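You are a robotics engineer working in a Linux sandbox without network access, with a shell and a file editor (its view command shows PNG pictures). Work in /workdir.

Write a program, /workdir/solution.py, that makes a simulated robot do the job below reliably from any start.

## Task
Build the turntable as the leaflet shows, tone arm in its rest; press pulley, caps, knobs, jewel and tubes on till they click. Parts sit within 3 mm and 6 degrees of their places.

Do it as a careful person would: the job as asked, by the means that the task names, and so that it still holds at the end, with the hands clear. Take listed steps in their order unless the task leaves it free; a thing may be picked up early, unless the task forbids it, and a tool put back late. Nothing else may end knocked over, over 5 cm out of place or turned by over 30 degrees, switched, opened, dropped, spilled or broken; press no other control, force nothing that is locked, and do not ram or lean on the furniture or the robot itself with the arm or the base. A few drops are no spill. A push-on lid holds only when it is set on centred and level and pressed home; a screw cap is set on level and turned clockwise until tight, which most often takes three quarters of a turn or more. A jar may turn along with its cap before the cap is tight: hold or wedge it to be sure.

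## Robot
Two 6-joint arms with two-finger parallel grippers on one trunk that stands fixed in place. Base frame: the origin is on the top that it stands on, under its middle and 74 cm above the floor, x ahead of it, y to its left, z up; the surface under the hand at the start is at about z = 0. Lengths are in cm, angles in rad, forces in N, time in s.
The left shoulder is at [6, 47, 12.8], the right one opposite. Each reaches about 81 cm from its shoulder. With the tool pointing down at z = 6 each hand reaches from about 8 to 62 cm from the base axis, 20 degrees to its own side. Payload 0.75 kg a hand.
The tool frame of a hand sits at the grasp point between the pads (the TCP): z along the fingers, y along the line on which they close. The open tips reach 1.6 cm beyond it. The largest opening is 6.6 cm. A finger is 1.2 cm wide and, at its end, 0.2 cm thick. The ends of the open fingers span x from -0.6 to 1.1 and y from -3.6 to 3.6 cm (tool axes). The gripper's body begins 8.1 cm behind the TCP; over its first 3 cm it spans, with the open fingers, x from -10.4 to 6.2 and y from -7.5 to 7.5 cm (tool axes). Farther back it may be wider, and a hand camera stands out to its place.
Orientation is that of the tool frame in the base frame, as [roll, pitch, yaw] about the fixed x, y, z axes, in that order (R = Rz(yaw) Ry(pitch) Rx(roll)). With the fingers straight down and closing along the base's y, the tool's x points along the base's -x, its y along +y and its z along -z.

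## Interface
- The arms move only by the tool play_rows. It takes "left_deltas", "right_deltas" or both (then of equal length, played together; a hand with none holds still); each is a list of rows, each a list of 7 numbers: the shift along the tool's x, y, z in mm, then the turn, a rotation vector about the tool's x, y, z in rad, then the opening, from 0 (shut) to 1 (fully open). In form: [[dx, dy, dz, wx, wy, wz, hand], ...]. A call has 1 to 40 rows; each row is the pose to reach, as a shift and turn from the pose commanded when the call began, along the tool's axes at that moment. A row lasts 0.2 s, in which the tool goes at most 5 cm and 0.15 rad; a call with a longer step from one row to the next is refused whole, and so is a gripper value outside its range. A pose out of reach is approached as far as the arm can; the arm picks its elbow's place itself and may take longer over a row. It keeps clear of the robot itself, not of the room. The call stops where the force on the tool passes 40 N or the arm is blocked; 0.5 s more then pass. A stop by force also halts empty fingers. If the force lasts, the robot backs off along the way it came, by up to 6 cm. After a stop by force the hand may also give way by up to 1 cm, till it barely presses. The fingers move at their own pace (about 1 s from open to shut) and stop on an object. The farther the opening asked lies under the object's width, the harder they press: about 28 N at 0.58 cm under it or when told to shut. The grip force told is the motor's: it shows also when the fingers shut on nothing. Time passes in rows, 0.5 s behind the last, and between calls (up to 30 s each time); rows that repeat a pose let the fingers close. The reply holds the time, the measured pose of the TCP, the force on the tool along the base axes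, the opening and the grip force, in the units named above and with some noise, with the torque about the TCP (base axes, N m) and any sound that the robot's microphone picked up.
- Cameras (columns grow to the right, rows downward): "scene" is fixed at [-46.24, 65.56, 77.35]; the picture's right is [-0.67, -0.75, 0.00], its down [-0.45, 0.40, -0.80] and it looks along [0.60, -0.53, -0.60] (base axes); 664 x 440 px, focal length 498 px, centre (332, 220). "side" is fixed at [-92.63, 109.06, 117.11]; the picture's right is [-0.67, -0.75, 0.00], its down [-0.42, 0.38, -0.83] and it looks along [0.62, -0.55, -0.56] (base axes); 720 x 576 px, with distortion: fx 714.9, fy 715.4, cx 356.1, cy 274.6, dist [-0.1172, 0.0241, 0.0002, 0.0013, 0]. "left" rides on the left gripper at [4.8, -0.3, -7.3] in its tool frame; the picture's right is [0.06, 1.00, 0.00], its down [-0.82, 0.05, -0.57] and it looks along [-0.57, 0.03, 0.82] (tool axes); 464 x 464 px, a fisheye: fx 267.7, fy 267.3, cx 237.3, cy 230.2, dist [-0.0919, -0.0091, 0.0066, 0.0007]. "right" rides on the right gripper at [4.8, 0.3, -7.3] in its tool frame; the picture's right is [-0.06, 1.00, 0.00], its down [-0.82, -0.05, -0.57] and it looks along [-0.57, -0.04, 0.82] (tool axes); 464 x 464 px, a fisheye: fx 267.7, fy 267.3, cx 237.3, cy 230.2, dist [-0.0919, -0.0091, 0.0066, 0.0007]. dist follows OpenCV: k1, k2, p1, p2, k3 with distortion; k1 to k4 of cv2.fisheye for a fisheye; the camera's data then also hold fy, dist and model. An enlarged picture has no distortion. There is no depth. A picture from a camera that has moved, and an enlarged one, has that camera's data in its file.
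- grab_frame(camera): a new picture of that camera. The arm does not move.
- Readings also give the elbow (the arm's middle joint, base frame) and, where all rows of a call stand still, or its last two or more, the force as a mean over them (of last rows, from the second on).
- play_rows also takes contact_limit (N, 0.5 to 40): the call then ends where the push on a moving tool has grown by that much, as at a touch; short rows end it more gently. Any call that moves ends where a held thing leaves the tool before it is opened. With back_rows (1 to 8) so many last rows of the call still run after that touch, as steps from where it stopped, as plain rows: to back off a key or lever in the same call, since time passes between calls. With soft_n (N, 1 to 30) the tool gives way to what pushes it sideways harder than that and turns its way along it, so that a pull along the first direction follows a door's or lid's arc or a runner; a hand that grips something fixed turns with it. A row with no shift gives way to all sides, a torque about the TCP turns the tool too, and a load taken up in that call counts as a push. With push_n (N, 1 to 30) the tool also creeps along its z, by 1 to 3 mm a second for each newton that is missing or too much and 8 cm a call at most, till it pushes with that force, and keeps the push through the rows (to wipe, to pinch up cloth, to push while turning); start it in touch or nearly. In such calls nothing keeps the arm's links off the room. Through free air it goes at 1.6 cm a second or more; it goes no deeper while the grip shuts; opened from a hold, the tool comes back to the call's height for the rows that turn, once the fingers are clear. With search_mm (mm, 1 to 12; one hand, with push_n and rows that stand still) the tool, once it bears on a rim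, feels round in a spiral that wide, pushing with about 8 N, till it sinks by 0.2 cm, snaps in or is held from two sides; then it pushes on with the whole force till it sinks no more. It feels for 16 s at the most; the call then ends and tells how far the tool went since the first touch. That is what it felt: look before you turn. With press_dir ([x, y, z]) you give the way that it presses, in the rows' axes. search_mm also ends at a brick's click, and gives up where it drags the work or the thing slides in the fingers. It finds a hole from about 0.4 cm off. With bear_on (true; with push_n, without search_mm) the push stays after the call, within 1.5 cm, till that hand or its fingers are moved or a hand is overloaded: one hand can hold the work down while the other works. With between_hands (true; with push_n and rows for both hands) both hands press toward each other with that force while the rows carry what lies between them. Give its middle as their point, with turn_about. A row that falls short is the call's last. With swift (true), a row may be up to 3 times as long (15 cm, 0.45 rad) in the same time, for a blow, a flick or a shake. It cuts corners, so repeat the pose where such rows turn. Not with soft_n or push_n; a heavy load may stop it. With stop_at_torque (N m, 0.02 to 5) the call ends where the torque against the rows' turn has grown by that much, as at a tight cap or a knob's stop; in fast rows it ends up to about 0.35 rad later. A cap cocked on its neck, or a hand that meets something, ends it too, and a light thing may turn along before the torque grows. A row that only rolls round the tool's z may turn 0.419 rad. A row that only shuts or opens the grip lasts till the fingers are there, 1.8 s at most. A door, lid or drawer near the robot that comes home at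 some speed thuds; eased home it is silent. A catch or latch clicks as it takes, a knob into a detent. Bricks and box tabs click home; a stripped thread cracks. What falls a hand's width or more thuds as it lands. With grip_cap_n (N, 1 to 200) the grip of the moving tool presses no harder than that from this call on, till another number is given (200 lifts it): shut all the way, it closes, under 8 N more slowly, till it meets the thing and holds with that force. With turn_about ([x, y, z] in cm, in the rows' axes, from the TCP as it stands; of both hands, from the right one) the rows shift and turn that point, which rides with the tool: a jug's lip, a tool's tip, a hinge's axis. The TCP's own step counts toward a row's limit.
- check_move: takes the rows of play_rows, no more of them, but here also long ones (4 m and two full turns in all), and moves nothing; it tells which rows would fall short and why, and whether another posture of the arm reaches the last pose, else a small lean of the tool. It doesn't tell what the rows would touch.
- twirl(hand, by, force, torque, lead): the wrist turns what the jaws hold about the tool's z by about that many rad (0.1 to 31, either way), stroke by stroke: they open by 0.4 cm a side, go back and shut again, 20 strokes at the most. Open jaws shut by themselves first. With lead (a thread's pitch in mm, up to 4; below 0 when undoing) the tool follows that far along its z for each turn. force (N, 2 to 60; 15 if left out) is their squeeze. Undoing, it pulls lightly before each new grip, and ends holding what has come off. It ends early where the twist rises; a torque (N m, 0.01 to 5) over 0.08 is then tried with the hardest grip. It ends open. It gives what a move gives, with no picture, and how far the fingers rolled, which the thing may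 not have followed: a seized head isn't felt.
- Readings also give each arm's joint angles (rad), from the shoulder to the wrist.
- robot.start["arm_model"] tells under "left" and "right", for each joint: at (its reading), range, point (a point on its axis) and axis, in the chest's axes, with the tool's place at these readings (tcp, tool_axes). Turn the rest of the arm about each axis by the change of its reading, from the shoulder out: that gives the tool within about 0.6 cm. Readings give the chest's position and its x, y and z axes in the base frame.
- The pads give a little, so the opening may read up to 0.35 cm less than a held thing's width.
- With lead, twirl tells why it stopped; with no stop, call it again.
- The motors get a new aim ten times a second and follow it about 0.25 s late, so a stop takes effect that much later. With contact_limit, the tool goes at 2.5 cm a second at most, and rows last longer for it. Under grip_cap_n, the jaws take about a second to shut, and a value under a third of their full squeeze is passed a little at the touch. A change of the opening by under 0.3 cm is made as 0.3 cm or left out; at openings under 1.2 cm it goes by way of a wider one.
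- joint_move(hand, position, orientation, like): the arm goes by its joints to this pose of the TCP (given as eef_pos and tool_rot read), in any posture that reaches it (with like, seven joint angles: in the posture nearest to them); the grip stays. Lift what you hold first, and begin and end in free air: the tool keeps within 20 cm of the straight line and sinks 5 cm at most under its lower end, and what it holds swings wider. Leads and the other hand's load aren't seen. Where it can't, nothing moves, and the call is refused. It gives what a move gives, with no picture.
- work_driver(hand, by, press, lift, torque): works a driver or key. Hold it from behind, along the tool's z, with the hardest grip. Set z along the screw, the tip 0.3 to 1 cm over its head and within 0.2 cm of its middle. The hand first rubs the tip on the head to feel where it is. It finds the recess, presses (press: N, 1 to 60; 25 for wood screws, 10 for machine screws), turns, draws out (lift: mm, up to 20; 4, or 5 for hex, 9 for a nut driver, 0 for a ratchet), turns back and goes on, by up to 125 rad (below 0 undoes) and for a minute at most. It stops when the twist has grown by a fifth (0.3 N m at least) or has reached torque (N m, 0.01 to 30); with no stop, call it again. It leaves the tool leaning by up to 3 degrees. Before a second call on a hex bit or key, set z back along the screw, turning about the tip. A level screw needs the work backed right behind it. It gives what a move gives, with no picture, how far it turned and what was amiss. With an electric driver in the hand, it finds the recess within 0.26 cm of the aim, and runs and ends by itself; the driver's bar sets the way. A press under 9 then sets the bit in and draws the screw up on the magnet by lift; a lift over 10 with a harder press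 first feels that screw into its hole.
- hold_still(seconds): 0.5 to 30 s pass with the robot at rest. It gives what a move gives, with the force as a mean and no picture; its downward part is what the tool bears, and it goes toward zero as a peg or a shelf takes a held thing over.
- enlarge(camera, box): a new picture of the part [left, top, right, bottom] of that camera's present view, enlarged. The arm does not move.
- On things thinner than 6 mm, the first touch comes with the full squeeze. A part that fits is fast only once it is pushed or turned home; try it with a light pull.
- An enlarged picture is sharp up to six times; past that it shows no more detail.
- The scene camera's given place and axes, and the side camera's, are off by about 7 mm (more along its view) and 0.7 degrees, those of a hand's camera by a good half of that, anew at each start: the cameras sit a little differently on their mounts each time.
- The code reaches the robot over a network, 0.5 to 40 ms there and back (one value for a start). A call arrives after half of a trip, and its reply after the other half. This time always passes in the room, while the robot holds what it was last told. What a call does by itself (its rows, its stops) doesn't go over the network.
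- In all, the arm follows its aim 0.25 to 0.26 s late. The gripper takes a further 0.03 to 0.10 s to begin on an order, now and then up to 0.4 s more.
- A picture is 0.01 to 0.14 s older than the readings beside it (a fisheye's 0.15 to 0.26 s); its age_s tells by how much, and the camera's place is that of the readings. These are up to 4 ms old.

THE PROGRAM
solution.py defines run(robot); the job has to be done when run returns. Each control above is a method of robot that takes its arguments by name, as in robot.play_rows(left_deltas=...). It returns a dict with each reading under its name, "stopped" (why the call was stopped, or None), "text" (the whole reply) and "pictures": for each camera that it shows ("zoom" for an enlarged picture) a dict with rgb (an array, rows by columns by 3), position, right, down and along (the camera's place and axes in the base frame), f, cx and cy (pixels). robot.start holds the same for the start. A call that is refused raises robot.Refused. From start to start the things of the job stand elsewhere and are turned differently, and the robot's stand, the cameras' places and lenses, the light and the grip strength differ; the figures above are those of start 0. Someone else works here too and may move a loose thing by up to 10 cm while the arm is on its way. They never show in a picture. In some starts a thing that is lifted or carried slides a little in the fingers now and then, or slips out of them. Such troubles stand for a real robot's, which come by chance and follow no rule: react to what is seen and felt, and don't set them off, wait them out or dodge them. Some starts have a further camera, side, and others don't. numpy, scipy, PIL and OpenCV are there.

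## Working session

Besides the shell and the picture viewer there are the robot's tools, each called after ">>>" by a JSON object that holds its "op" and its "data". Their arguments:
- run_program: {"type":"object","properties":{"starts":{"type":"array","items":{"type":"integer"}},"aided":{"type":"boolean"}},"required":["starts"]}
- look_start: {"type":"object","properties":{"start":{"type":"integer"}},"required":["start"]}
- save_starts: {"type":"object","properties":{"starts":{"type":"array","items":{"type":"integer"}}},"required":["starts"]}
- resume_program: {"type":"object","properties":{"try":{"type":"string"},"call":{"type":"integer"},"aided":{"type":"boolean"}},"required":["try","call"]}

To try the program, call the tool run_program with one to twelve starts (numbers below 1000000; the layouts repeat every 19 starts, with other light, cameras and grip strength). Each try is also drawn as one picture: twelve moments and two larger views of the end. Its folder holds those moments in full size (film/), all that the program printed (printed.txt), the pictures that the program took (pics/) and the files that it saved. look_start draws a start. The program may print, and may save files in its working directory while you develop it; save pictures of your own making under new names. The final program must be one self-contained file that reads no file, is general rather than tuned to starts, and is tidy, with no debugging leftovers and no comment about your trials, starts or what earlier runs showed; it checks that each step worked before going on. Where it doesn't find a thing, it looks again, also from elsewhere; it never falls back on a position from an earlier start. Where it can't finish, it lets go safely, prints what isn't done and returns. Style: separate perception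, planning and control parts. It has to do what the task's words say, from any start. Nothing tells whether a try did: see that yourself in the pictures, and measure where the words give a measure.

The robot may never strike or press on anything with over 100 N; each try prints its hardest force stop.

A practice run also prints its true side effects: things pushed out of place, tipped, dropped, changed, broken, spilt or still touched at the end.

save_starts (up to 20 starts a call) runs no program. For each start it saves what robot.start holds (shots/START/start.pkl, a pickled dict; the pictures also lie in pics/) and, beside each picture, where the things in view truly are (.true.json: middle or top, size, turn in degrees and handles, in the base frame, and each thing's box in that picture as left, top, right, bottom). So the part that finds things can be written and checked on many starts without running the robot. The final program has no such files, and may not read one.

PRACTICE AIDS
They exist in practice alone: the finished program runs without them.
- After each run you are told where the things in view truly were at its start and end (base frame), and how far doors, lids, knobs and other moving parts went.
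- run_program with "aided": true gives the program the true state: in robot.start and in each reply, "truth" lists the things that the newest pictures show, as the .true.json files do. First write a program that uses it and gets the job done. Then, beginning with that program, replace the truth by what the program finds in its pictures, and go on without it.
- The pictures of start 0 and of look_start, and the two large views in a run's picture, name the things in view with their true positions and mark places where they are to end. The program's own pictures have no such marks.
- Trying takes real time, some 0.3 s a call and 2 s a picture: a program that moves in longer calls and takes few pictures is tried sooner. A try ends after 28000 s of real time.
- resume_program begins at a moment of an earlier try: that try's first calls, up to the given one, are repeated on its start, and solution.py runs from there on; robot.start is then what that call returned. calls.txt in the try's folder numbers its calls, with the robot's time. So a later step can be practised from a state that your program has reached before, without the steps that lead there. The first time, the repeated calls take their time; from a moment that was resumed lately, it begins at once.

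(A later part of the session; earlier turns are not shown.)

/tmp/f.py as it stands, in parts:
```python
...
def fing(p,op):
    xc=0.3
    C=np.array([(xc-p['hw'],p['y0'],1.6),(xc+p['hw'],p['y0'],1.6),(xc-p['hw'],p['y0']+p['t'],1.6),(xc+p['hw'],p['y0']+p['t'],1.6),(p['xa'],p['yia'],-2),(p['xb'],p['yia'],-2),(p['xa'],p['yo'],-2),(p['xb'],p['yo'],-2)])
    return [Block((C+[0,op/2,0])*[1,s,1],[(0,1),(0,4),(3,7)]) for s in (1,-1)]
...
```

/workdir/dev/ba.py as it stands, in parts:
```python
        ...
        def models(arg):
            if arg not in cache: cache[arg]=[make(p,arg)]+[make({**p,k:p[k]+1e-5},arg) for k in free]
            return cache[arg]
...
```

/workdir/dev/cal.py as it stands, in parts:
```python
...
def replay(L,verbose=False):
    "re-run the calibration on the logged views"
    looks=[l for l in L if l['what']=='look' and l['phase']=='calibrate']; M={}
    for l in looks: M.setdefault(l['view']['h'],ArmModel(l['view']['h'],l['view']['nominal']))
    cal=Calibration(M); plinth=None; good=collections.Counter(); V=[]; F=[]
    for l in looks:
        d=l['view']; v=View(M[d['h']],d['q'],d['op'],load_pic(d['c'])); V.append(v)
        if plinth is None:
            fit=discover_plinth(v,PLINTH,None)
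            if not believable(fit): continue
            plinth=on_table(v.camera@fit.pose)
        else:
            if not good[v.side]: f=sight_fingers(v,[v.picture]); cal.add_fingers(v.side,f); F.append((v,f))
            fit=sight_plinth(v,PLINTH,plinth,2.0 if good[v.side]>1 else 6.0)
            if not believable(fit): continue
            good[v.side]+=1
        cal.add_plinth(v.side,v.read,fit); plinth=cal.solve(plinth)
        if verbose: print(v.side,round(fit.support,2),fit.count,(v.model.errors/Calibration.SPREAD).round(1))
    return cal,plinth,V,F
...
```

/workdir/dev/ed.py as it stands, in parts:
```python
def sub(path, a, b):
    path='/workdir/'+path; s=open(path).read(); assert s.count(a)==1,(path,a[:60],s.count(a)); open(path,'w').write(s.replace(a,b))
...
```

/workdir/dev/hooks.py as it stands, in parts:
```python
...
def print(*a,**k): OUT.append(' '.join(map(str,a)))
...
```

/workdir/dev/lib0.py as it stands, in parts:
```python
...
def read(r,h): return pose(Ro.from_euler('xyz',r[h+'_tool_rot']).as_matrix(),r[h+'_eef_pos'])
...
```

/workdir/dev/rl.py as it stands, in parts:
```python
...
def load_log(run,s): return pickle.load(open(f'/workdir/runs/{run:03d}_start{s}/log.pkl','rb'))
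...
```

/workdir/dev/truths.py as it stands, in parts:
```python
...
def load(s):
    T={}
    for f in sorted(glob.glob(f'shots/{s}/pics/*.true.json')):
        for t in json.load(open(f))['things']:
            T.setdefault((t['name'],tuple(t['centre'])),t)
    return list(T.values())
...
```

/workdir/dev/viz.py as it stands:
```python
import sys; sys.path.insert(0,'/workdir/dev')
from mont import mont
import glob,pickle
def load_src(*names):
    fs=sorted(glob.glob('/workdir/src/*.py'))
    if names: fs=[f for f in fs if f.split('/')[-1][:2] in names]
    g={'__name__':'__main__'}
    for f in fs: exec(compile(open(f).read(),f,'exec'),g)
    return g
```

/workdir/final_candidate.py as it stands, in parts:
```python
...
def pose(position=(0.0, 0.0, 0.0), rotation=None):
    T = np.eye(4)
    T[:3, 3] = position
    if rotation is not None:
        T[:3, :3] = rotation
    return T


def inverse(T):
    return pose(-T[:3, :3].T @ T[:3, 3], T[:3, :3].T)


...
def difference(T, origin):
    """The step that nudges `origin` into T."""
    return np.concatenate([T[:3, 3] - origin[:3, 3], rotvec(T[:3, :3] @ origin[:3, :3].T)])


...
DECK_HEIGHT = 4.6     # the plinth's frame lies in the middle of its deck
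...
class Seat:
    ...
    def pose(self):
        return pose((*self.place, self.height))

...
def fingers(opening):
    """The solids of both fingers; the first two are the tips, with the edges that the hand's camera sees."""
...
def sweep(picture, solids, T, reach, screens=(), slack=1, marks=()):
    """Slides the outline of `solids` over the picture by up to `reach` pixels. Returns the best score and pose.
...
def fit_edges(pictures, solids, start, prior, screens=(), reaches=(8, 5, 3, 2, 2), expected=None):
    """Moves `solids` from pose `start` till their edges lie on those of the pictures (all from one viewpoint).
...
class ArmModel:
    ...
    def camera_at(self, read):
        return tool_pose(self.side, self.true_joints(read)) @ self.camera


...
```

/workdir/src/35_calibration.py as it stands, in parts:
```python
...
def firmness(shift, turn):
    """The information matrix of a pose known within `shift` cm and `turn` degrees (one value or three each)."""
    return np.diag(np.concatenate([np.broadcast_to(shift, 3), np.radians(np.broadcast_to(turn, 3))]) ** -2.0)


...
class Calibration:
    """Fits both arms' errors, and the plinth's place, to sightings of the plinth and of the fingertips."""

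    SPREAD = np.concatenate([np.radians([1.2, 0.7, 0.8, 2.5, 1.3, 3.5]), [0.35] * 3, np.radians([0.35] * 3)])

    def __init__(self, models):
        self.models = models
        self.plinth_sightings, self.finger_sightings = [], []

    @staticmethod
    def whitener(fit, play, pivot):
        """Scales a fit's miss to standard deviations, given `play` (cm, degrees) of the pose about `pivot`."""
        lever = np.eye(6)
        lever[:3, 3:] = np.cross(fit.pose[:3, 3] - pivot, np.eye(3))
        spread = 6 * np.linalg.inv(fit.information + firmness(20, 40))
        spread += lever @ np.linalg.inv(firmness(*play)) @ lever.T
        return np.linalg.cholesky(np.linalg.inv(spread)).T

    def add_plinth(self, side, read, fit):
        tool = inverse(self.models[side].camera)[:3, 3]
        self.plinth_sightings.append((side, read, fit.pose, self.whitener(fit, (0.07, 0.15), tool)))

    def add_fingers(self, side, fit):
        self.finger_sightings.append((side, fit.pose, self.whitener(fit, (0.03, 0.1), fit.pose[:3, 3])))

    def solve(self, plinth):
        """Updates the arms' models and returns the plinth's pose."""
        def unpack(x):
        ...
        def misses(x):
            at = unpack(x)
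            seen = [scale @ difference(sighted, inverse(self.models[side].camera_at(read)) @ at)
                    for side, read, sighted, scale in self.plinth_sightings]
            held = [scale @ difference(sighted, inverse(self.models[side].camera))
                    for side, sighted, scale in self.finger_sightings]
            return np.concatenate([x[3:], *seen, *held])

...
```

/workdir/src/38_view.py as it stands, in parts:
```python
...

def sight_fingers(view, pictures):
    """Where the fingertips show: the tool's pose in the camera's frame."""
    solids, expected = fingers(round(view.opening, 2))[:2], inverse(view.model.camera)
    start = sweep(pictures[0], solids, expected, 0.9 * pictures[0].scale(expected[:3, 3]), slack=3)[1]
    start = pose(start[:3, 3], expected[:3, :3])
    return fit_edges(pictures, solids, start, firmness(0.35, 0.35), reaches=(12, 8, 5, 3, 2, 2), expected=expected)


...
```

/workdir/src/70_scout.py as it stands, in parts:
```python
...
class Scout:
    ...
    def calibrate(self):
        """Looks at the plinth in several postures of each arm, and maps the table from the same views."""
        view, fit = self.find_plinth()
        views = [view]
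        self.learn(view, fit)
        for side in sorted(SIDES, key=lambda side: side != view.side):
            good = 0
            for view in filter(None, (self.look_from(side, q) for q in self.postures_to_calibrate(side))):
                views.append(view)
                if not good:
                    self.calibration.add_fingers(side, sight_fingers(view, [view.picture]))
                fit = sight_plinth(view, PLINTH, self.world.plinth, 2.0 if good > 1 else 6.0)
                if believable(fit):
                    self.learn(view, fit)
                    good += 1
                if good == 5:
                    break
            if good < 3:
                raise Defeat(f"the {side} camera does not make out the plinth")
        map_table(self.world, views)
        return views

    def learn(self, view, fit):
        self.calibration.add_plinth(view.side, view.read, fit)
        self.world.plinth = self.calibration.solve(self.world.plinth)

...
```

```bash
cd /workdir && cat > /tmp/e.py <<'E'
exec(open('/workdir/dev/ed.py').read())
sub('src/38_view.py','''def sight_fingers(view, pictures):
    """Where the fingertips show: the tool's pose in the camera's frame."""
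    solids, expected = fingers(round(view.opening, 2))[:2], inverse(view.model.camera)
    start = sweep(pictures[0], solids, expected, 0.9 * pictures[0].scale(expected[:3, 3]), slack=3)[1]
    start = pose(start[:3, 3], expected[:3, :3])
    return fit_edges(pictures, solids, start, firmness(0.35, 0.35), reaches=(12, 8, 5, 3, 2, 2), expected=expected)
''','''def sight_fingers(view):
    """Where the fingertips show: the tool's pose in the camera's frame. Its depth is the least certain."""
    picture, solids, expected = view.picture, fingers(round(view.opening, 2))[:2], inverse(view.model.nominal_camera)
    fits = []
    for depth in np.arange(-2.0, 2.01, 0.5):
        at = pose((0.0, 0.0, depth)) @ expected
        swept = sweep(picture, solids, at, 1.2 * picture.scale(at[:3, 3]), slack=3)[1]
        fits.append(fit_edges([picture], solids, pose(swept[:3, 3], expected[:3, :3]),
                              firmness((0.35, 0.35, 0.6), 0.35), expected=expected))
    return max(fits, key=lambda fit: fit.support)
''')
sub('src/35_calibration.py','[0.35] * 3, np.radians([0.35] * 3)])','[0.55] * 3, np.radians([0.35] * 3)])')
sub('src/35_calibration.py','self.plinth_sightings, self.finger_sightings = [], []','self.plinth_sightings, self.finger_sightings = [], {}')
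sub('src/35_calibration.py','''    def add_fingers(self, side, fit):
        self.finger_sightings.append((side, fit.pose, self.whitener(fit, (0.03, 0.1), fit.pose[:3, 3])))
''','''    def add_fingers(self, side, fit):
        """Keeps the clearest sighting of each hand's fingers."""
        if side not in self.finger_sightings or fit.support > self.finger_sightings[side][0].support:
            self.finger_sightings[side] = fit, self.whitener(fit, (0.03, 0.1), fit.pose[:3, 3])
''')
sub('src/35_calibration.py','''            held = [scale @ difference(sighted, inverse(self.models[side].camera))
                    for side, sighted, scale in self.finger_sightings]''','''            held = [scale @ difference(fit.pose, inverse(self.models[side].camera))
                    for side, (fit, scale) in self.finger_sightings.items()]''')
sub('src/70_scout.py','''                if not good:
                    self.calibration.add_fingers(side, sight_fingers(view, [view.picture]))
''','')
sub('src/70_scout.py','''    def learn(self, view, fit):
''','''    def learn(self, view, fit):
        self.calibration.add_fingers(view.side, sight_fingers(view))
''')
sub('dev/cal.py',"            if not good[v.side]: f=sight_fingers(v,[v.picture]); cal.add_fingers(v.side,f); F.append((v,f))\n","")
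sub('dev/cal.py',"        cal.add_plinth(v.side,v.read,fit);","        f=sight_fingers(v); cal.add_fingers(v.side,f); F.append((v,f))\n        cal.add_plinth(v.side,v.read,fit);")
E
python3 /tmp/e.py; grep -n "learn(" src/*.py; sed -n 1,41p src/70_scout.py; cat dev/sv.py | head -20; cat dev/build.sh
```

```text
src/70_scout.py:46:        self.learn(view, fit)
src/70_scout.py:53:                    self.learn(view, fit)
src/70_scout.py:62:    def learn(self, view, fit):
# =============================================================================
# Control: looking round
# =============================================================================

def believable(fit):
    return fit.support > 0.36 and fit.count > 150


class Scout:
    """Moves the cameras about to find the plinth, calibrate the arms and find the parts."""

    def __init__(self, rig):
        self.rig, self.world = rig, rig.world
        self.calibration = Calibration(rig.models)
        self.last_view = {}
        self.hints = []      # sightings that need a closer look
        self.hunches = {}    # parts that a closer look has left in doubt, with their scores

    def look_from(self, side, q):
        """The view from these joint angles, or None if the arm does not get there."""
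        if self.rig.arms[side].load is None:
            self.rig.arms[side].jaws = 1.0
        try:
            self.rig.travel(side, q)
        except Trouble as trouble:
            print(f"A viewpoint is left out: {trouble}")
            return None
        view = self.last_view[side] = self.rig.look(side)
        return view

    def find_plinth(self):
        """Looks over the middle of the table till the plinth shows. Returns that view and the fit."""
        for (x, y), side in itertools.product(((27, 0), (24, 12), (24, -12), (38, 0), (30, 25), (30, -25)), SIDES):
            options = viewpoints(self.rig.obstacles(side), self.rig.models[side].camera, np.array([x, y, DECK_HEIGHT]),
                                 (40.0,), (0.4, 0.6, 0.2, 0.8), (0,))
            view = next(filter(None, (self.look_from(side, q) for q in options)), None)
            if view and believable(fit := discover_plinth(view, self.world.turntable(), self.world.plinth)):
                self.world.note_plinth(on_table(view.camera @ fit.pose))
                return view, fit
        raise Defeat("the plinth is not to be found")

exec(open('/workdir/dev/ba.py').read())
import json,truths
def load_views(s,run='010'):
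    V=pickle.load(open(f'/workdir/runs/{run}_start{s}/log.pkl','rb')); st=pickle.load(open(f'/workdir/shots/{s}/start.pkl','rb'))
    M={h:ArmModel(h,inverse(read_pose(st,h))@camera_pose(st['pictures'][h])) for h in SIDES}
    views=[View(M[v['h']],v['q'],v['op'],load_pic(v['c'])) for v in V]
    for v,w in zip(views,V): v.other=w['other']
    return M,views
def calibrated(s):
    M,V=load_views(s); E,P=pickle.load(open('/workdir/data/cal010.pkl','rb'))[s]
    for h in SIDES: M[h].set(E[h])
    return M,V,P
#!/bin/bash
# build.sh [extra files...] : concatenates src (and extras) into solution.py
cd /workdir; cat src/*.py "$@" > solution.py; python3 -c "import ast;ast.parse(open('solution.py').read())"
```

```bash
cd /workdir && head -12 dev/ba.py && cat > /tmp/c5.py <<'E'
exec(open('/workdir/dev/cal.py').read())
R,seen=pickle.load(open('/tmp/fing.pkl','rb')); rows=[]
for s,run in seen.items():
    L=load_log(run,s); cal,plinth,V,F=replay(L)
    old=[l for l in L if l['what']=='look' and l.get('phase')!='calibrate']
    if not old: continue
    old=old[0]['world']['plinth']; T=[t for t in truths.load(s%19) if 'plinth' in t['name']]
    tc=np.array(T[0]['centre'][:2]) if T else np.zeros(2)
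    chi=np.concatenate([scale@difference(sighted,inverse(cal.models[side].camera_at(read))@plinth) for side,read,sighted,scale in cal.plinth_sightings])
    fr=[np.abs(scale@difference(f.pose,inverse(cal.models[side].camera))).max() for side,(f,scale) in cal.finger_sightings.items()]
    rows.append([s,np.sqrt((chi**2).mean()),np.abs(chi).max(),max(fr),*(old[:2,3]-tc),old[2,3]-DECK_HEIGHT,*(plinth[:2,3]-tc),plinth[2,3]-DECK_HEIGHT])
    if np.linalg.norm(old[:3,3]-plinth[:3,3])>.1 or rows[-1][2]>3: print(np.array(rows[-1]).round(2))
rows=np.array(rows); print(len(rows),np.sqrt((rows**2).mean(0)).round(2),rows.std(0).round(2),rows.max(0).round(2))
E
time python3 /tmp/c5.py
```

```text
exec(open('/workdir/dev/viz.py').read()); globals().update(load_src()); exec(open('/workdir/dev/model0.py').read())
import lib0
np.set_printoptions(precision=3,suppress=True,linewidth=200)
def bundle(make,p,views,poses,priors,free=None,reaches=(6,4,3,2,2),psig=0.1,verbose=True):
    """views: dict(pic,key,arg,screens,pre). model in camera = pre@poses[key]"""
    p=dict(p); p0=dict(p); free=list(p) if free is None else free; keys=list(poses); n=len(free); N=n+6*len(keys); poses=dict(poses); start=dict(poses)
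    for reach in reaches:
        H=np.zeros((N,N)); g=np.zeros(N); rows=[]; cache={}
        def models(arg):
            if arg not in cache: cache[arg]=[make(p,arg)]+[make({**p,k:p[k]+1e-5},arg) for k in free]
            return cache[arg]
        for v in views:
[57.    0.21  0.51  0.48  0.32  0.01  0.09  0.33 -0.07  0.  ]
[59.    0.2   0.64  0.32  0.33 -0.06 -0.06  0.45  0.06 -0.  ]
[81.    0.21  0.52  0.4  -0.26 -0.19  0.02 -0.11 -0.27 -0.02]
[101.     0.19   0.61   0.61   0.02   0.01   0.03   0.13   0.05  -0.02]
[110.     0.29   0.94   0.34  -0.02  -0.63  -0.11   0.02  -0.53  -0.02]
85 [62.1   0.29  0.89  0.58  0.29  0.24  0.02  0.29  0.24  0.01] [29.87  0.11  0.41  0.18  0.29  0.24  0.02  0.29  0.24  0.01] [110.     0.65   2.22   1.11   0.73   0.44   0.09   0.74   0.44   0.02]
real	6m5.486s
user	5m56.332s
sys	0m2.381s
```

```bash
cd /workdir && bash dev/build.sh && cp solution.py final_candidate2.py && awk 'length>120' solution.py | wc -l; python3 -m pyflakes solution.py 2>&1 | head
```

```text
0
python3.13: No module named pyflakes
```

>>> {"op": "run_program", "data": {"starts": [110,81,112,113,114,115,116,117]}}

```text
start 110: the program ran to its end; ended at 923 s after 510 calls; force stops 0; side effects: none; picture: runs/053_start110/film.png
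truly, at the start (base frame, cm): turntable plinth middle [30.7, -12.9, 5.5], turned 92.0 degrees; motor middle [2.9, 25.9, 2.3], turned 86.0 degrees; idler wheel middle [13.5, 5.2, 0.5], turned -79.0 degrees; thrust bearing middle [27.5, 36.7, 0.6], turned -47.0 degrees; drive drum middle [13.4, 16.1, 1.3], turned 117.0 degrees; platter middle [38.8, 21.1, 1.9], turned -12.0 degrees; counterweight middle [21.7, -40.8, 0.7], turned -88.0 degrees; arm rest middle [45.8, -29.1, 2.9], turned -42.0 degrees; arm pillar middle [33.5, -56.2, 2.9], turned -6.0 degrees; capacitor middle [42.8, -64.7, 1.9], turned -170.0 degrees; tone arm middle [33.6, -35.0, 1.6], turned -88.0 degrees; motor pulley middle [32.0, -41.1, 0.7], turned -46.0 degrees; idler cap middle [26.8, -40.7, 0.6], turned -77.0 degrees; spindle cap middle [27.4, -54.6, 0.7], turned 123.0 degrees; lamp jewel middle [18.8, -45.9, 0.7], turned 52.0 degrees; plain knob middle [34.7, -49.3, 0.9], turned 173.0 degrees
truly, at the end (base frame, cm): turntable plinth middle [30.7, -12.9, 5.5], turned 92.0 degrees; motor middle [30.7, -25.8, 4.5], turned 12.0 degrees; idler wheel middle [28.7, -24.1, 6.5], turned -48.0 degrees; thrust bearing middle [30.5, -20.0, 5.2], turned -44.0 degrees; drive drum middle [30.5, -20.0, 7.0], turned 73.0 degrees; platter middle [30.5, -20.0, 8.1], turned -73.0 degrees; counterweight middle [21.7, -7.1, 11.0], turned -87.0 degrees; arm rest middle [34.0, -6.6, 7.5], turned -88.0 degrees; arm pillar middle [25.0, -6.9, 7.5], turned 76.0 degrees; capacitor middle [21.9, -12.1, 6.5], turned -79.0 degrees; tone arm middle [30.5, -6.7, 10.1], turned 92.0 degrees; motor pulley middle [30.7, -25.8, 6.5], turned -60.0 degrees; idler cap middle [28.7, -24.2, 7.5], turned -1.0 degrees; spindle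 cap middle [30.5, -20.0, 10.8], turned -174.0 degrees; lamp jewel middle [39.7, -10.8, 5.5], turned 143.0 degrees; plain knob middle [38.4, 1.1, 5.7], turned -141.0 degrees
The turntable is built.

start 81: the program ran to its end; ended at 1066 s after 570 calls; force stops 0; side effects: none; picture: runs/053_start81/film.png
truly, at the start (base frame, cm): turntable plinth middle [31.7, -4.7, 5.5], turned -160.0 degrees; motor middle [8.3, 34.5, 2.3], turned -125.0 degrees; idler wheel middle [27.0, 43.7, 0.5], turned -177.0 degrees; thrust bearing middle [15.7, 22.9, 0.6], turned -32.0 degrees; drive drum middle [42.2, 45.4, 1.3], turned 101.0 degrees; platter middle [34.7, 26.2, 1.9], turned -82.0 degrees; counterweight middle [33.5, -43.6, 0.7], turned -118.0 degrees; arm rest middle [26.4, -49.7, 2.9], turned 9.0 degrees; arm pillar middle [27.7, -56.2, 2.9], turned -79.0 degrees; capacitor middle [33.0, -32.3, 1.9], turned 84.0 degrees; tone arm middle [33.5, -23.8, 1.6], turned -90.0 degrees; motor pulley middle [20.8, -43.2, 0.7], turned -142.0 degrees; idler cap middle [21.8, -54.8, 0.6], turned -118.0 degrees; spindle cap middle [31.3, -27.7, 0.7], turned -153.0 degrees; lamp jewel middle [40.8, -41.5, 0.7], turned 120.0 degrees; plain knob middle [45.7, -32.6, 0.9], turned -56.0 degrees
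truly, at the end (base frame, cm): turntable plinth middle [31.7, -4.7, 5.5], turned -160.0 degrees; motor middle [43.9, -0.8, 4.5], turned 43.0 degrees; idler wheel middle [43.0, -3.2, 6.5], turned -84.0 degrees; thrust bearing middle [38.4, -2.8, 5.2], turned -29.0 degrees; drive drum middle [38.5, -2.8, 7.0], turned 45.0 degrees; platter middle [38.4, -2.8, 8.1], turned -108.0 degrees; counterweight middle [28.9, -15.1, 11.0], turned -23.0 degrees; arm rest middle [24.7, -3.5, 7.5], turned 20.0 degrees; arm pillar middle [27.7, -12.0, 7.5], turned 15.0 degrees; capacitor middle [33.5, -13.3, 6.5], turned 103.0 degrees; tone arm middle [25.9, -6.8, 10.1], turned -160.0 degrees; motor pulley middle [43.9, -0.8, 6.5], turned 162.0 degrees; idler cap middle [43.0, -3.3, 7.5], turned 80.0 degrees; spindle cap middle [38.4, -2.8, 10.8], turned 136.0 degrees; lamp jewel middle [26.9, 3.1, 5.5], turned -175.0 degrees; plain knob middle [17.4, -5.8, 5.7], turned 8.0 degrees
The turntable is built.

start 112: the program ran to its end; ended at 1037 s after 550 calls; force stops 0; side effects: none; picture: runs/053_start112/film.png
truly, at the start (base frame, cm): turntable plinth middle [31.7, 7.5, 5.5], turned -95.0 degrees; motor middle [12.1, 22.2, 2.3], turned -43.0 degrees; idler wheel middle [40.3, 56.9, 0.5], turned 82.0 degrees; thrust bearing middle [14.1, 62.2, 0.6], turned -171.0 degrees; drive drum middle [22.2, 36.2, 1.3], turned 59.0 degrees; platter middle [38.6, 39.2, 1.9], turned -86.0 degrees; counterweight middle [19.4, -40.3, 0.7], turned 48.0 degrees; arm rest middle [36.9, -33.2, 2.9], turned -143.0 degrees; arm pillar middle [14.9, -34.2, 2.9], turned 102.0 degrees; capacitor middle [58.4, -22.9, 1.9], turned -48.0 degrees; tone arm middle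 [36.8, -17.2, 1.6], turned -96.0 degrees; motor pulley middle [24.6, -41.6, 0.7], turned 45.0 degrees; idler cap middle [11.6, -7.3, 0.6], turned -166.0 degrees; spindle cap middle [51.7, -16.7, 0.7], turned 45.0 degrees; lamp jewel middle [44.0, -32.6, 0.7], turned -40.0 degrees; plain knob middle [50.6, -39.3, 0.9], turned 111.0 degrees
truly, at the end (base frame, cm): turntable plinth middle [31.6, 7.4, 5.5], turned -96.0 degrees; motor middle [33.4, 20.1, 4.5], turned -33.0 degrees; idler wheel middle [35.1, 18.2, 6.5], turned -12.0 degrees; drive drum middle [32.8, 14.3, 7.0], turned 9.0 degrees; platter middle [32.8, 14.3, 8.1], turned -125.0 degrees; counterweight middle [39.8, 0.4, 11.0], turned -138.0 degrees; arm rest middle [27.5, 1.6, 7.5], turned -95.0 degrees; arm pillar middle [36.5, 0.7, 7.5], turned -23.0 degrees; capacitor middle [40.3, 5.4, 6.5], turned -24.0 degrees; tone arm middle [31.0, 1.3, 10.1], turned -95.0 degrees; motor pulley middle [33.4, 20.1, 6.5], turned 152.0 degrees; idler cap middle [35.1, 18.3, 7.5], turned -170.0 degrees; spindle cap middle [32.8, 14.4, 10.8], turned -156.0 degrees; lamp jewel middle [22.5, 6.5, 5.5], turned -90.0 degrees; plain knob middle [22.2, -5.5, 5.7], turned -177.0 degrees; plain knob middle [24.8, 23.1, 5.7], turned 163.0 degrees
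The turntable is built.

start 113: the program ran to its end; ended at 1037 s after 571 calls; force stops 0; side effects: none; picture: runs/053_start113/film.png
truly, at the start (base frame, cm): turntable plinth middle [32.0, 8.0, 5.5], turned -90.0 degrees; motor middle [23.2, 38.4, 2.3], turned 164.0 degrees; idler wheel middle [24.8, 57.2, 0.5], turned 166.0 degrees; thrust bearing middle [18.5, 44.2, 0.6], turned 64.0 degrees; drive drum middle [15.6, 18.6, 1.3], turned 78.0 degrees; platter middle [44.4, 41.6, 1.9], turned -93.0 degrees; counterweight middle [10.6, -30.6, 0.7], turned -37.0 degrees; arm rest middle [36.0, -12.8, 2.9], turned -5.0 degrees; arm pillar middle [22.2, -12.5, 2.9], turned 78.0 degrees; capacitor middle [16.7, -29.8, 1.9], turned -21.0 degrees; tone arm middle [43.0, -20.9, 1.6], turned -15.0 degrees; motor pulley middle [27.5, -29.2, 0.7], turned 32.0 degrees; idler cap middle [21.5, -23.8, 0.6], turned -120.0 degrees; spindle cap middle [34.0, -38.5, 0.7], turned -175.0 degrees; lamp jewel middle [55.2, -18.6, 0.7], turned 12.0 degrees; plain knob middle [25.7, -38.1, 0.9], turned 53.0 degrees
truly, at the end (base frame, cm): turntable plinth middle [32.0, 8.0, 5.5], turned -90.0 degrees; idler wheel middle [34.4, 19.1, 6.5], turned 60.0 degrees; drive drum middle [32.5, 14.9, 7.0], turned 32.0 degrees; platter middle [32.5, 15.0, 8.1], turned -123.0 degrees; counterweight middle [40.8, 1.8, 11.0], turned 85.0 degrees; arm rest middle [28.5, 1.7, 7.5], turned 90.0 degrees; arm pillar middle [37.4, 1.8, 7.5], turned 76.0 degrees; capacitor middle [40.8, 6.8, 6.5], turned -81.0 degrees; tone arm middle [32.0, 1.7, 10.1], turned -90.0 degrees; motor pulley middle [32.5, 20.7, 6.5], turned 122.0 degrees; idler cap middle [34.4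, 19.1, 7.5], turned -91.0 degrees; spindle cap middle [32.5, 15.0, 10.8], turned -55.0 degrees; lamp jewel middle [23.0, 6.2, 5.5], turned 12.0 degrees; plain knob middle [23.8, -5.8, 5.7], turned 78.0 degrees; plain knob middle [28.2, -5.8, 5.7], turned 26.0 degrees; plain knob middle [23.7, 22.9, 5.7], turned -21.0 degrees
The turntable is built.

start 114: the program ran to its end; ended at 1131 s after 583 calls; force stops 0; side effects: none; picture: runs/053_start114/film.png
truly, at the start (base frame, cm): turntable plinth middle [18.4, 12.8, 5.5], turned 90.0 degrees; motor middle [17.5, 34.6, 2.3], turned -9.0 degrees; idler wheel middle [24.7, 34.4, 0.5], turned -136.0 degrees; thrust bearing middle [28.4, 52.9, 0.6], turned -111.0 degrees; drive drum middle [19.4, 49.2, 1.3], turned 63.0 degrees; platter middle [51.3, 42.2, 1.9], turned -96.0 degrees; counterweight middle [36.0, 5.9, 0.7], turned 77.0 degrees; arm rest middle [26.9, -30.4, 2.9], turned -171.0 degrees; arm pillar middle [47.6, -10.2, 2.9], turned 26.0 degrees; capacitor middle [47.4, -2.2, 1.9], turned 170.0 degrees; tone arm middle [46.9, -41.3, 1.6], turned 18.0 degrees; motor pulley middle [22.2, -48.4, 0.7], turned 68.0 degrees; idler cap middle [39.7, -10.5, 0.6], turned -20.0 degrees; spindle cap middle [22.2, -39.1, 0.7], turned 119.0 degrees; lamp jewel middle [26.4, -35.9, 0.7], turned 146.0 degrees; plain knob middle [25.7, -7.3, 0.9], turned -2.0 degrees
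truly, at the end (base frame, cm): turntable plinth middle [18.4, 12.9, 5.5], turned 90.0 degrees; motor middle [18.0, 0.1, 4.5], turned -53.0 degrees; idler wheel middle [16.1, 1.7, 6.5], turned -166.0 degrees; thrust bearing middle [18.0, 5.9, 5.2], turned 145.0 degrees; drive drum middle [18.0, 5.9, 7.0], turned -12.0 degrees; platter middle [17.9, 5.9, 8.1], turned -171.0 degrees; counterweight middle [9.5, 19.0, 11.0], turned 120.0 degrees; arm rest middle [21.8, 19.1, 7.5], turned -90.0 degrees; arm pillar middle [12.8, 19.0, 7.5], turned 9.0 degrees; capacitor middle [9.6, 14.0, 6.5], turned -145.0 degrees; tone arm middle [18.3, 19.1, 10.1], turned 91.0 degrees; motor pulley middle [18.0, 0.1, 6.5], turned 173.0 degrees; idler cap middle [16.1, 1.7, 7.5], turned 25.0 degrees; spindle cap middle [18.0, 5.9, 10.8], turned 88.0 degrees; lamp jewel middle [27.4, 14.7, 5.5], turned -125.0 degrees; plain knob middle [22.1, 26.7, 5.7], turned -122.0 degrees
The turntable is built.

start 115: the program ran to its end; ended at 959 s after 502 calls; force stops 0; side effects: none; picture: runs/053_start115/film.png
truly, at the start (base frame, cm): turntable plinth middle [31.6, -2.2, 5.5], turned -92.0 degrees; motor middle [23.4, 26.9, 2.3], turned -127.0 degrees; idler wheel middle [14.6, 2.2, 0.5], turned 172.0 degrees; thrust bearing middle [16.2, 26.1, 0.6], turned -74.0 degrees; drive drum middle [16.9, 35.8, 1.3], turned 58.0 degrees; platter middle [41.1, 33.9, 1.9], turned -103.0 degrees; counterweight middle [8.5, -15.9, 0.7], turned 97.0 degrees; arm rest middle [55.1, -29.8, 2.9], turned -40.0 degrees; arm pillar middle [35.4, -32.4, 2.9], turned 100.0 degrees; capacitor middle [9.5, -20.3, 1.9], turned 125.0 degrees; tone arm middle [24.5, -40.0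, 1.6], turned -171.0 degrees; motor pulley middle [8.4, -34.3, 0.7], turned 110.0 degrees; idler cap middle [34.4, -51.9, 0.6], turned 56.0 degrees; spindle cap middle [60.2, -29.2, 0.7], turned -126.0 degrees; lamp jewel middle [44.7, -24.7, 0.7], turned 111.0 degrees; plain knob middle [41.3, -29.6, 0.9], turned 76.0 degrees
truly, at the end (base frame, cm): turntable plinth middle [31.6, -2.3, 5.5], turned -93.0 degrees; motor middle [32.7, 10.5, 4.5], turned -145.0 degrees; idler wheel middle [34.5, 8.7, 6.5], turned 170.0 degrees; thrust bearing middle [32.4, 4.7, 5.2], turned -92.0 degrees; drive drum middle [32.4, 4.7, 7.0], turned 25.0 degrees; platter middle [32.4, 4.7, 8.1], turned -151.0 degrees; counterweight middle [40.5, -9.2, 10.7], turned 23.0 degrees; arm rest middle [27.8, -8.3, 7.5], turned 87.0 degrees; arm pillar middle [36.9, -8.7, 7.5], turned 127.0 degrees; capacitor middle [40.3, -3.8, 6.5], turned 152.0 degrees; tone arm middle [31.6, -8.0, 10.7], turned -97.0 degrees; motor pulley middle [32.7, 10.5, 6.5], turned 154.0 degrees; idler cap middle [34.5, 8.7, 7.5], turned 111.0 degrees; spindle cap middle [32.4, 4.7, 10.8], turned -144.0 degrees; lamp jewel middle [22.5, -3.7, 5.5], turned 169.0 degrees; plain knob middle [24.0, 13.0, 5.7], turned 135.0 degrees
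The turntable is built.

start 116: the program ran to its end; ended at 999 s after 544 calls; force stops 0; side effects: none; picture: runs/053_start116/film.png
truly, at the start (base frame, cm): turntable plinth middle [31.1, -3.8, 5.5], turned -91.0 degrees; motor middle [16.2, 38.2, 2.3], turned 115.0 degrees; idler wheel middle [30.5, 29.4, 0.5], turned 177.0 degrees; thrust bearing middle [17.0, 27.1, 0.6], turned 73.0 degrees; drive drum middle [29.9, 49.8, 1.3], turned -73.0 degrees; platter middle [44.4, 30.3, 1.9], turned -6.0 degrees; counterweight middle [13.4, -3.9, 0.7], turned -110.0 degrees; arm rest middle [33.7, -53.2, 2.9], turned -1.0 degrees; arm pillar middle [19.6, -28.1, 2.9], turned 175.0 degrees; capacitor middle [22.5, -34.9, 1.9], turned -19.0 degrees; tone arm middle [34.2, -24.4, 1.6], turned -91.0 degrees; motor pulley middle [31.7, -38.0, 0.7], turned -148.0 degrees; idler cap middle [36.3, -44.9, 0.6], turned -105.0 degrees; spindle cap middle [37.7, -40.7, 0.7], turned 90.0 degrees; lamp jewel middle [30.2, -46.5, 0.7], turned -111.0 degrees; plain knob middle [38.2, -31.0, 0.9], turned 41.0 degrees
truly, at the end (base frame, cm): turntable plinth middle [31.0, -3.8, 5.5], turned -91.0 degrees; motor middle [31.7, 8.9, 4.5], turned 98.0 degrees; thrust bearing middle [31.7, 3.2, 5.2], turned 63.0 degrees; drive drum middle [31.6, 3.2, 7.0], turned -150.0 degrees; platter middle [31.6, 3.2, 8.1], turned -38.0 degrees; counterweight middle [39.7, -10.1, 11.0], turned 176.0 degrees; arm rest middle [27.4, -9.9, 7.5], turned 89.0 degrees; arm pillar middle [36.4, -10.1, 7.5], turned 153.0 degrees; capacitor middle [39.8, -5.1, 6.5], turned -5.0 degrees; tone arm middle [30.9, -10.0, 10.1], turned -91.0 degrees; motor pulley middle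 [31.7, 8.9, 6.5], turned 46.0 degrees; idler cap middle [33.7, 7.3, 7.5], turned -61.0 degrees; spindle cap middle [31.6, 3.2, 10.8], turned 134.0 degrees; lamp jewel middle [22.0, -5.4, 5.5], turned -24.0 degrees; plain knob middle [23.0, 11.3, 5.7], turned 69.0 degrees; plain knob middle [22.6, -17.4, 5.7], turned -16.0 degrees
The turntable is built.

start 117: the program ran to its end; ended at 1087 s after 563 calls; force stops 0; side effects: none; picture: runs/053_start117/film.png
truly, at the start (base frame, cm): turntable plinth middle [30.0, 13.2, 5.5], turned -88.0 degrees; motor middle [13.0, 11.6, 2.3], turned -114.0 degrees; idler wheel middle [8.5, 35.1, 0.5], turned -22.0 degrees; thrust bearing middle [13.9, 69.9, 0.6], turned 71.0 degrees; drive drum middle [10.0, 26.0, 1.3], turned -65.0 degrees; platter middle [32.1, 55.2, 1.9], turned 12.0 degrees; counterweight middle [28.1, -16.4, 0.7], turned -57.0 degrees; arm rest middle [36.4, -10.7, 2.9], turned -108.0 degrees; arm pillar middle [17.4, -35.7, 2.9], turned -147.0 degrees; capacitor middle [43.6, -11.9, 1.9], turned 98.0 degrees; tone arm middle [22.1, -7.5, 1.6], turned -93.0 degrees; motor pulley middle [34.5, -17.0, 0.7], turned 150.0 degrees; idler cap middle [54.2, -16.2, 0.6], turned 130.0 degrees; spindle cap middle [15.7, -27.4, 0.7], turned -48.0 degrees; lamp jewel middle [20.0, -22.0, 0.7], turned 141.0 degrees; plain knob middle [8.4, 4.4, 0.9], turned 167.0 degrees
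truly, at the end (base frame, cm): turntable plinth middle [30.0, 13.1, 5.5], turned -88.0 degrees; motor middle [30.1, 26.0, 4.5], turned -97.0 degrees; idler wheel middle [32.0, 24.4, 6.5], turned 55.0 degrees; thrust bearing middle [30.2, 20.1, 5.2], turned -61.0 degrees; drive drum middle [30.3, 20.2, 7.0], turned -64.0 degrees; platter middle [30.2, 20.2, 8.1], turned -46.0 degrees; counterweight middle [39.0, 7.3, 11.0], turned -99.0 degrees; arm rest middle [26.7, 6.8, 7.5], turned -88.0 degrees; arm pillar middle [35.7, 7.1, 7.5], turned 109.0 degrees; capacitor middle [38.8, 12.3, 6.5], turned 130.0 degrees; tone arm middle [30.2, 6.9, 10.1], turned -87.0 degrees; motor pulley middle [30.1, 26.0, 6.5], turned -177.0 degrees; idler cap middle [32.0, 24.4, 7.5], turned -108.0 degrees; spindle cap middle [30.3, 20.2, 10.8], turned -151.0 degrees; lamp jewel middle [21.1, 11.0, 5.5], turned 129.0 degrees; plain knob middle [21.2, 27.7, 5.7], turned 124.0 degrees
The turntable is built.
```

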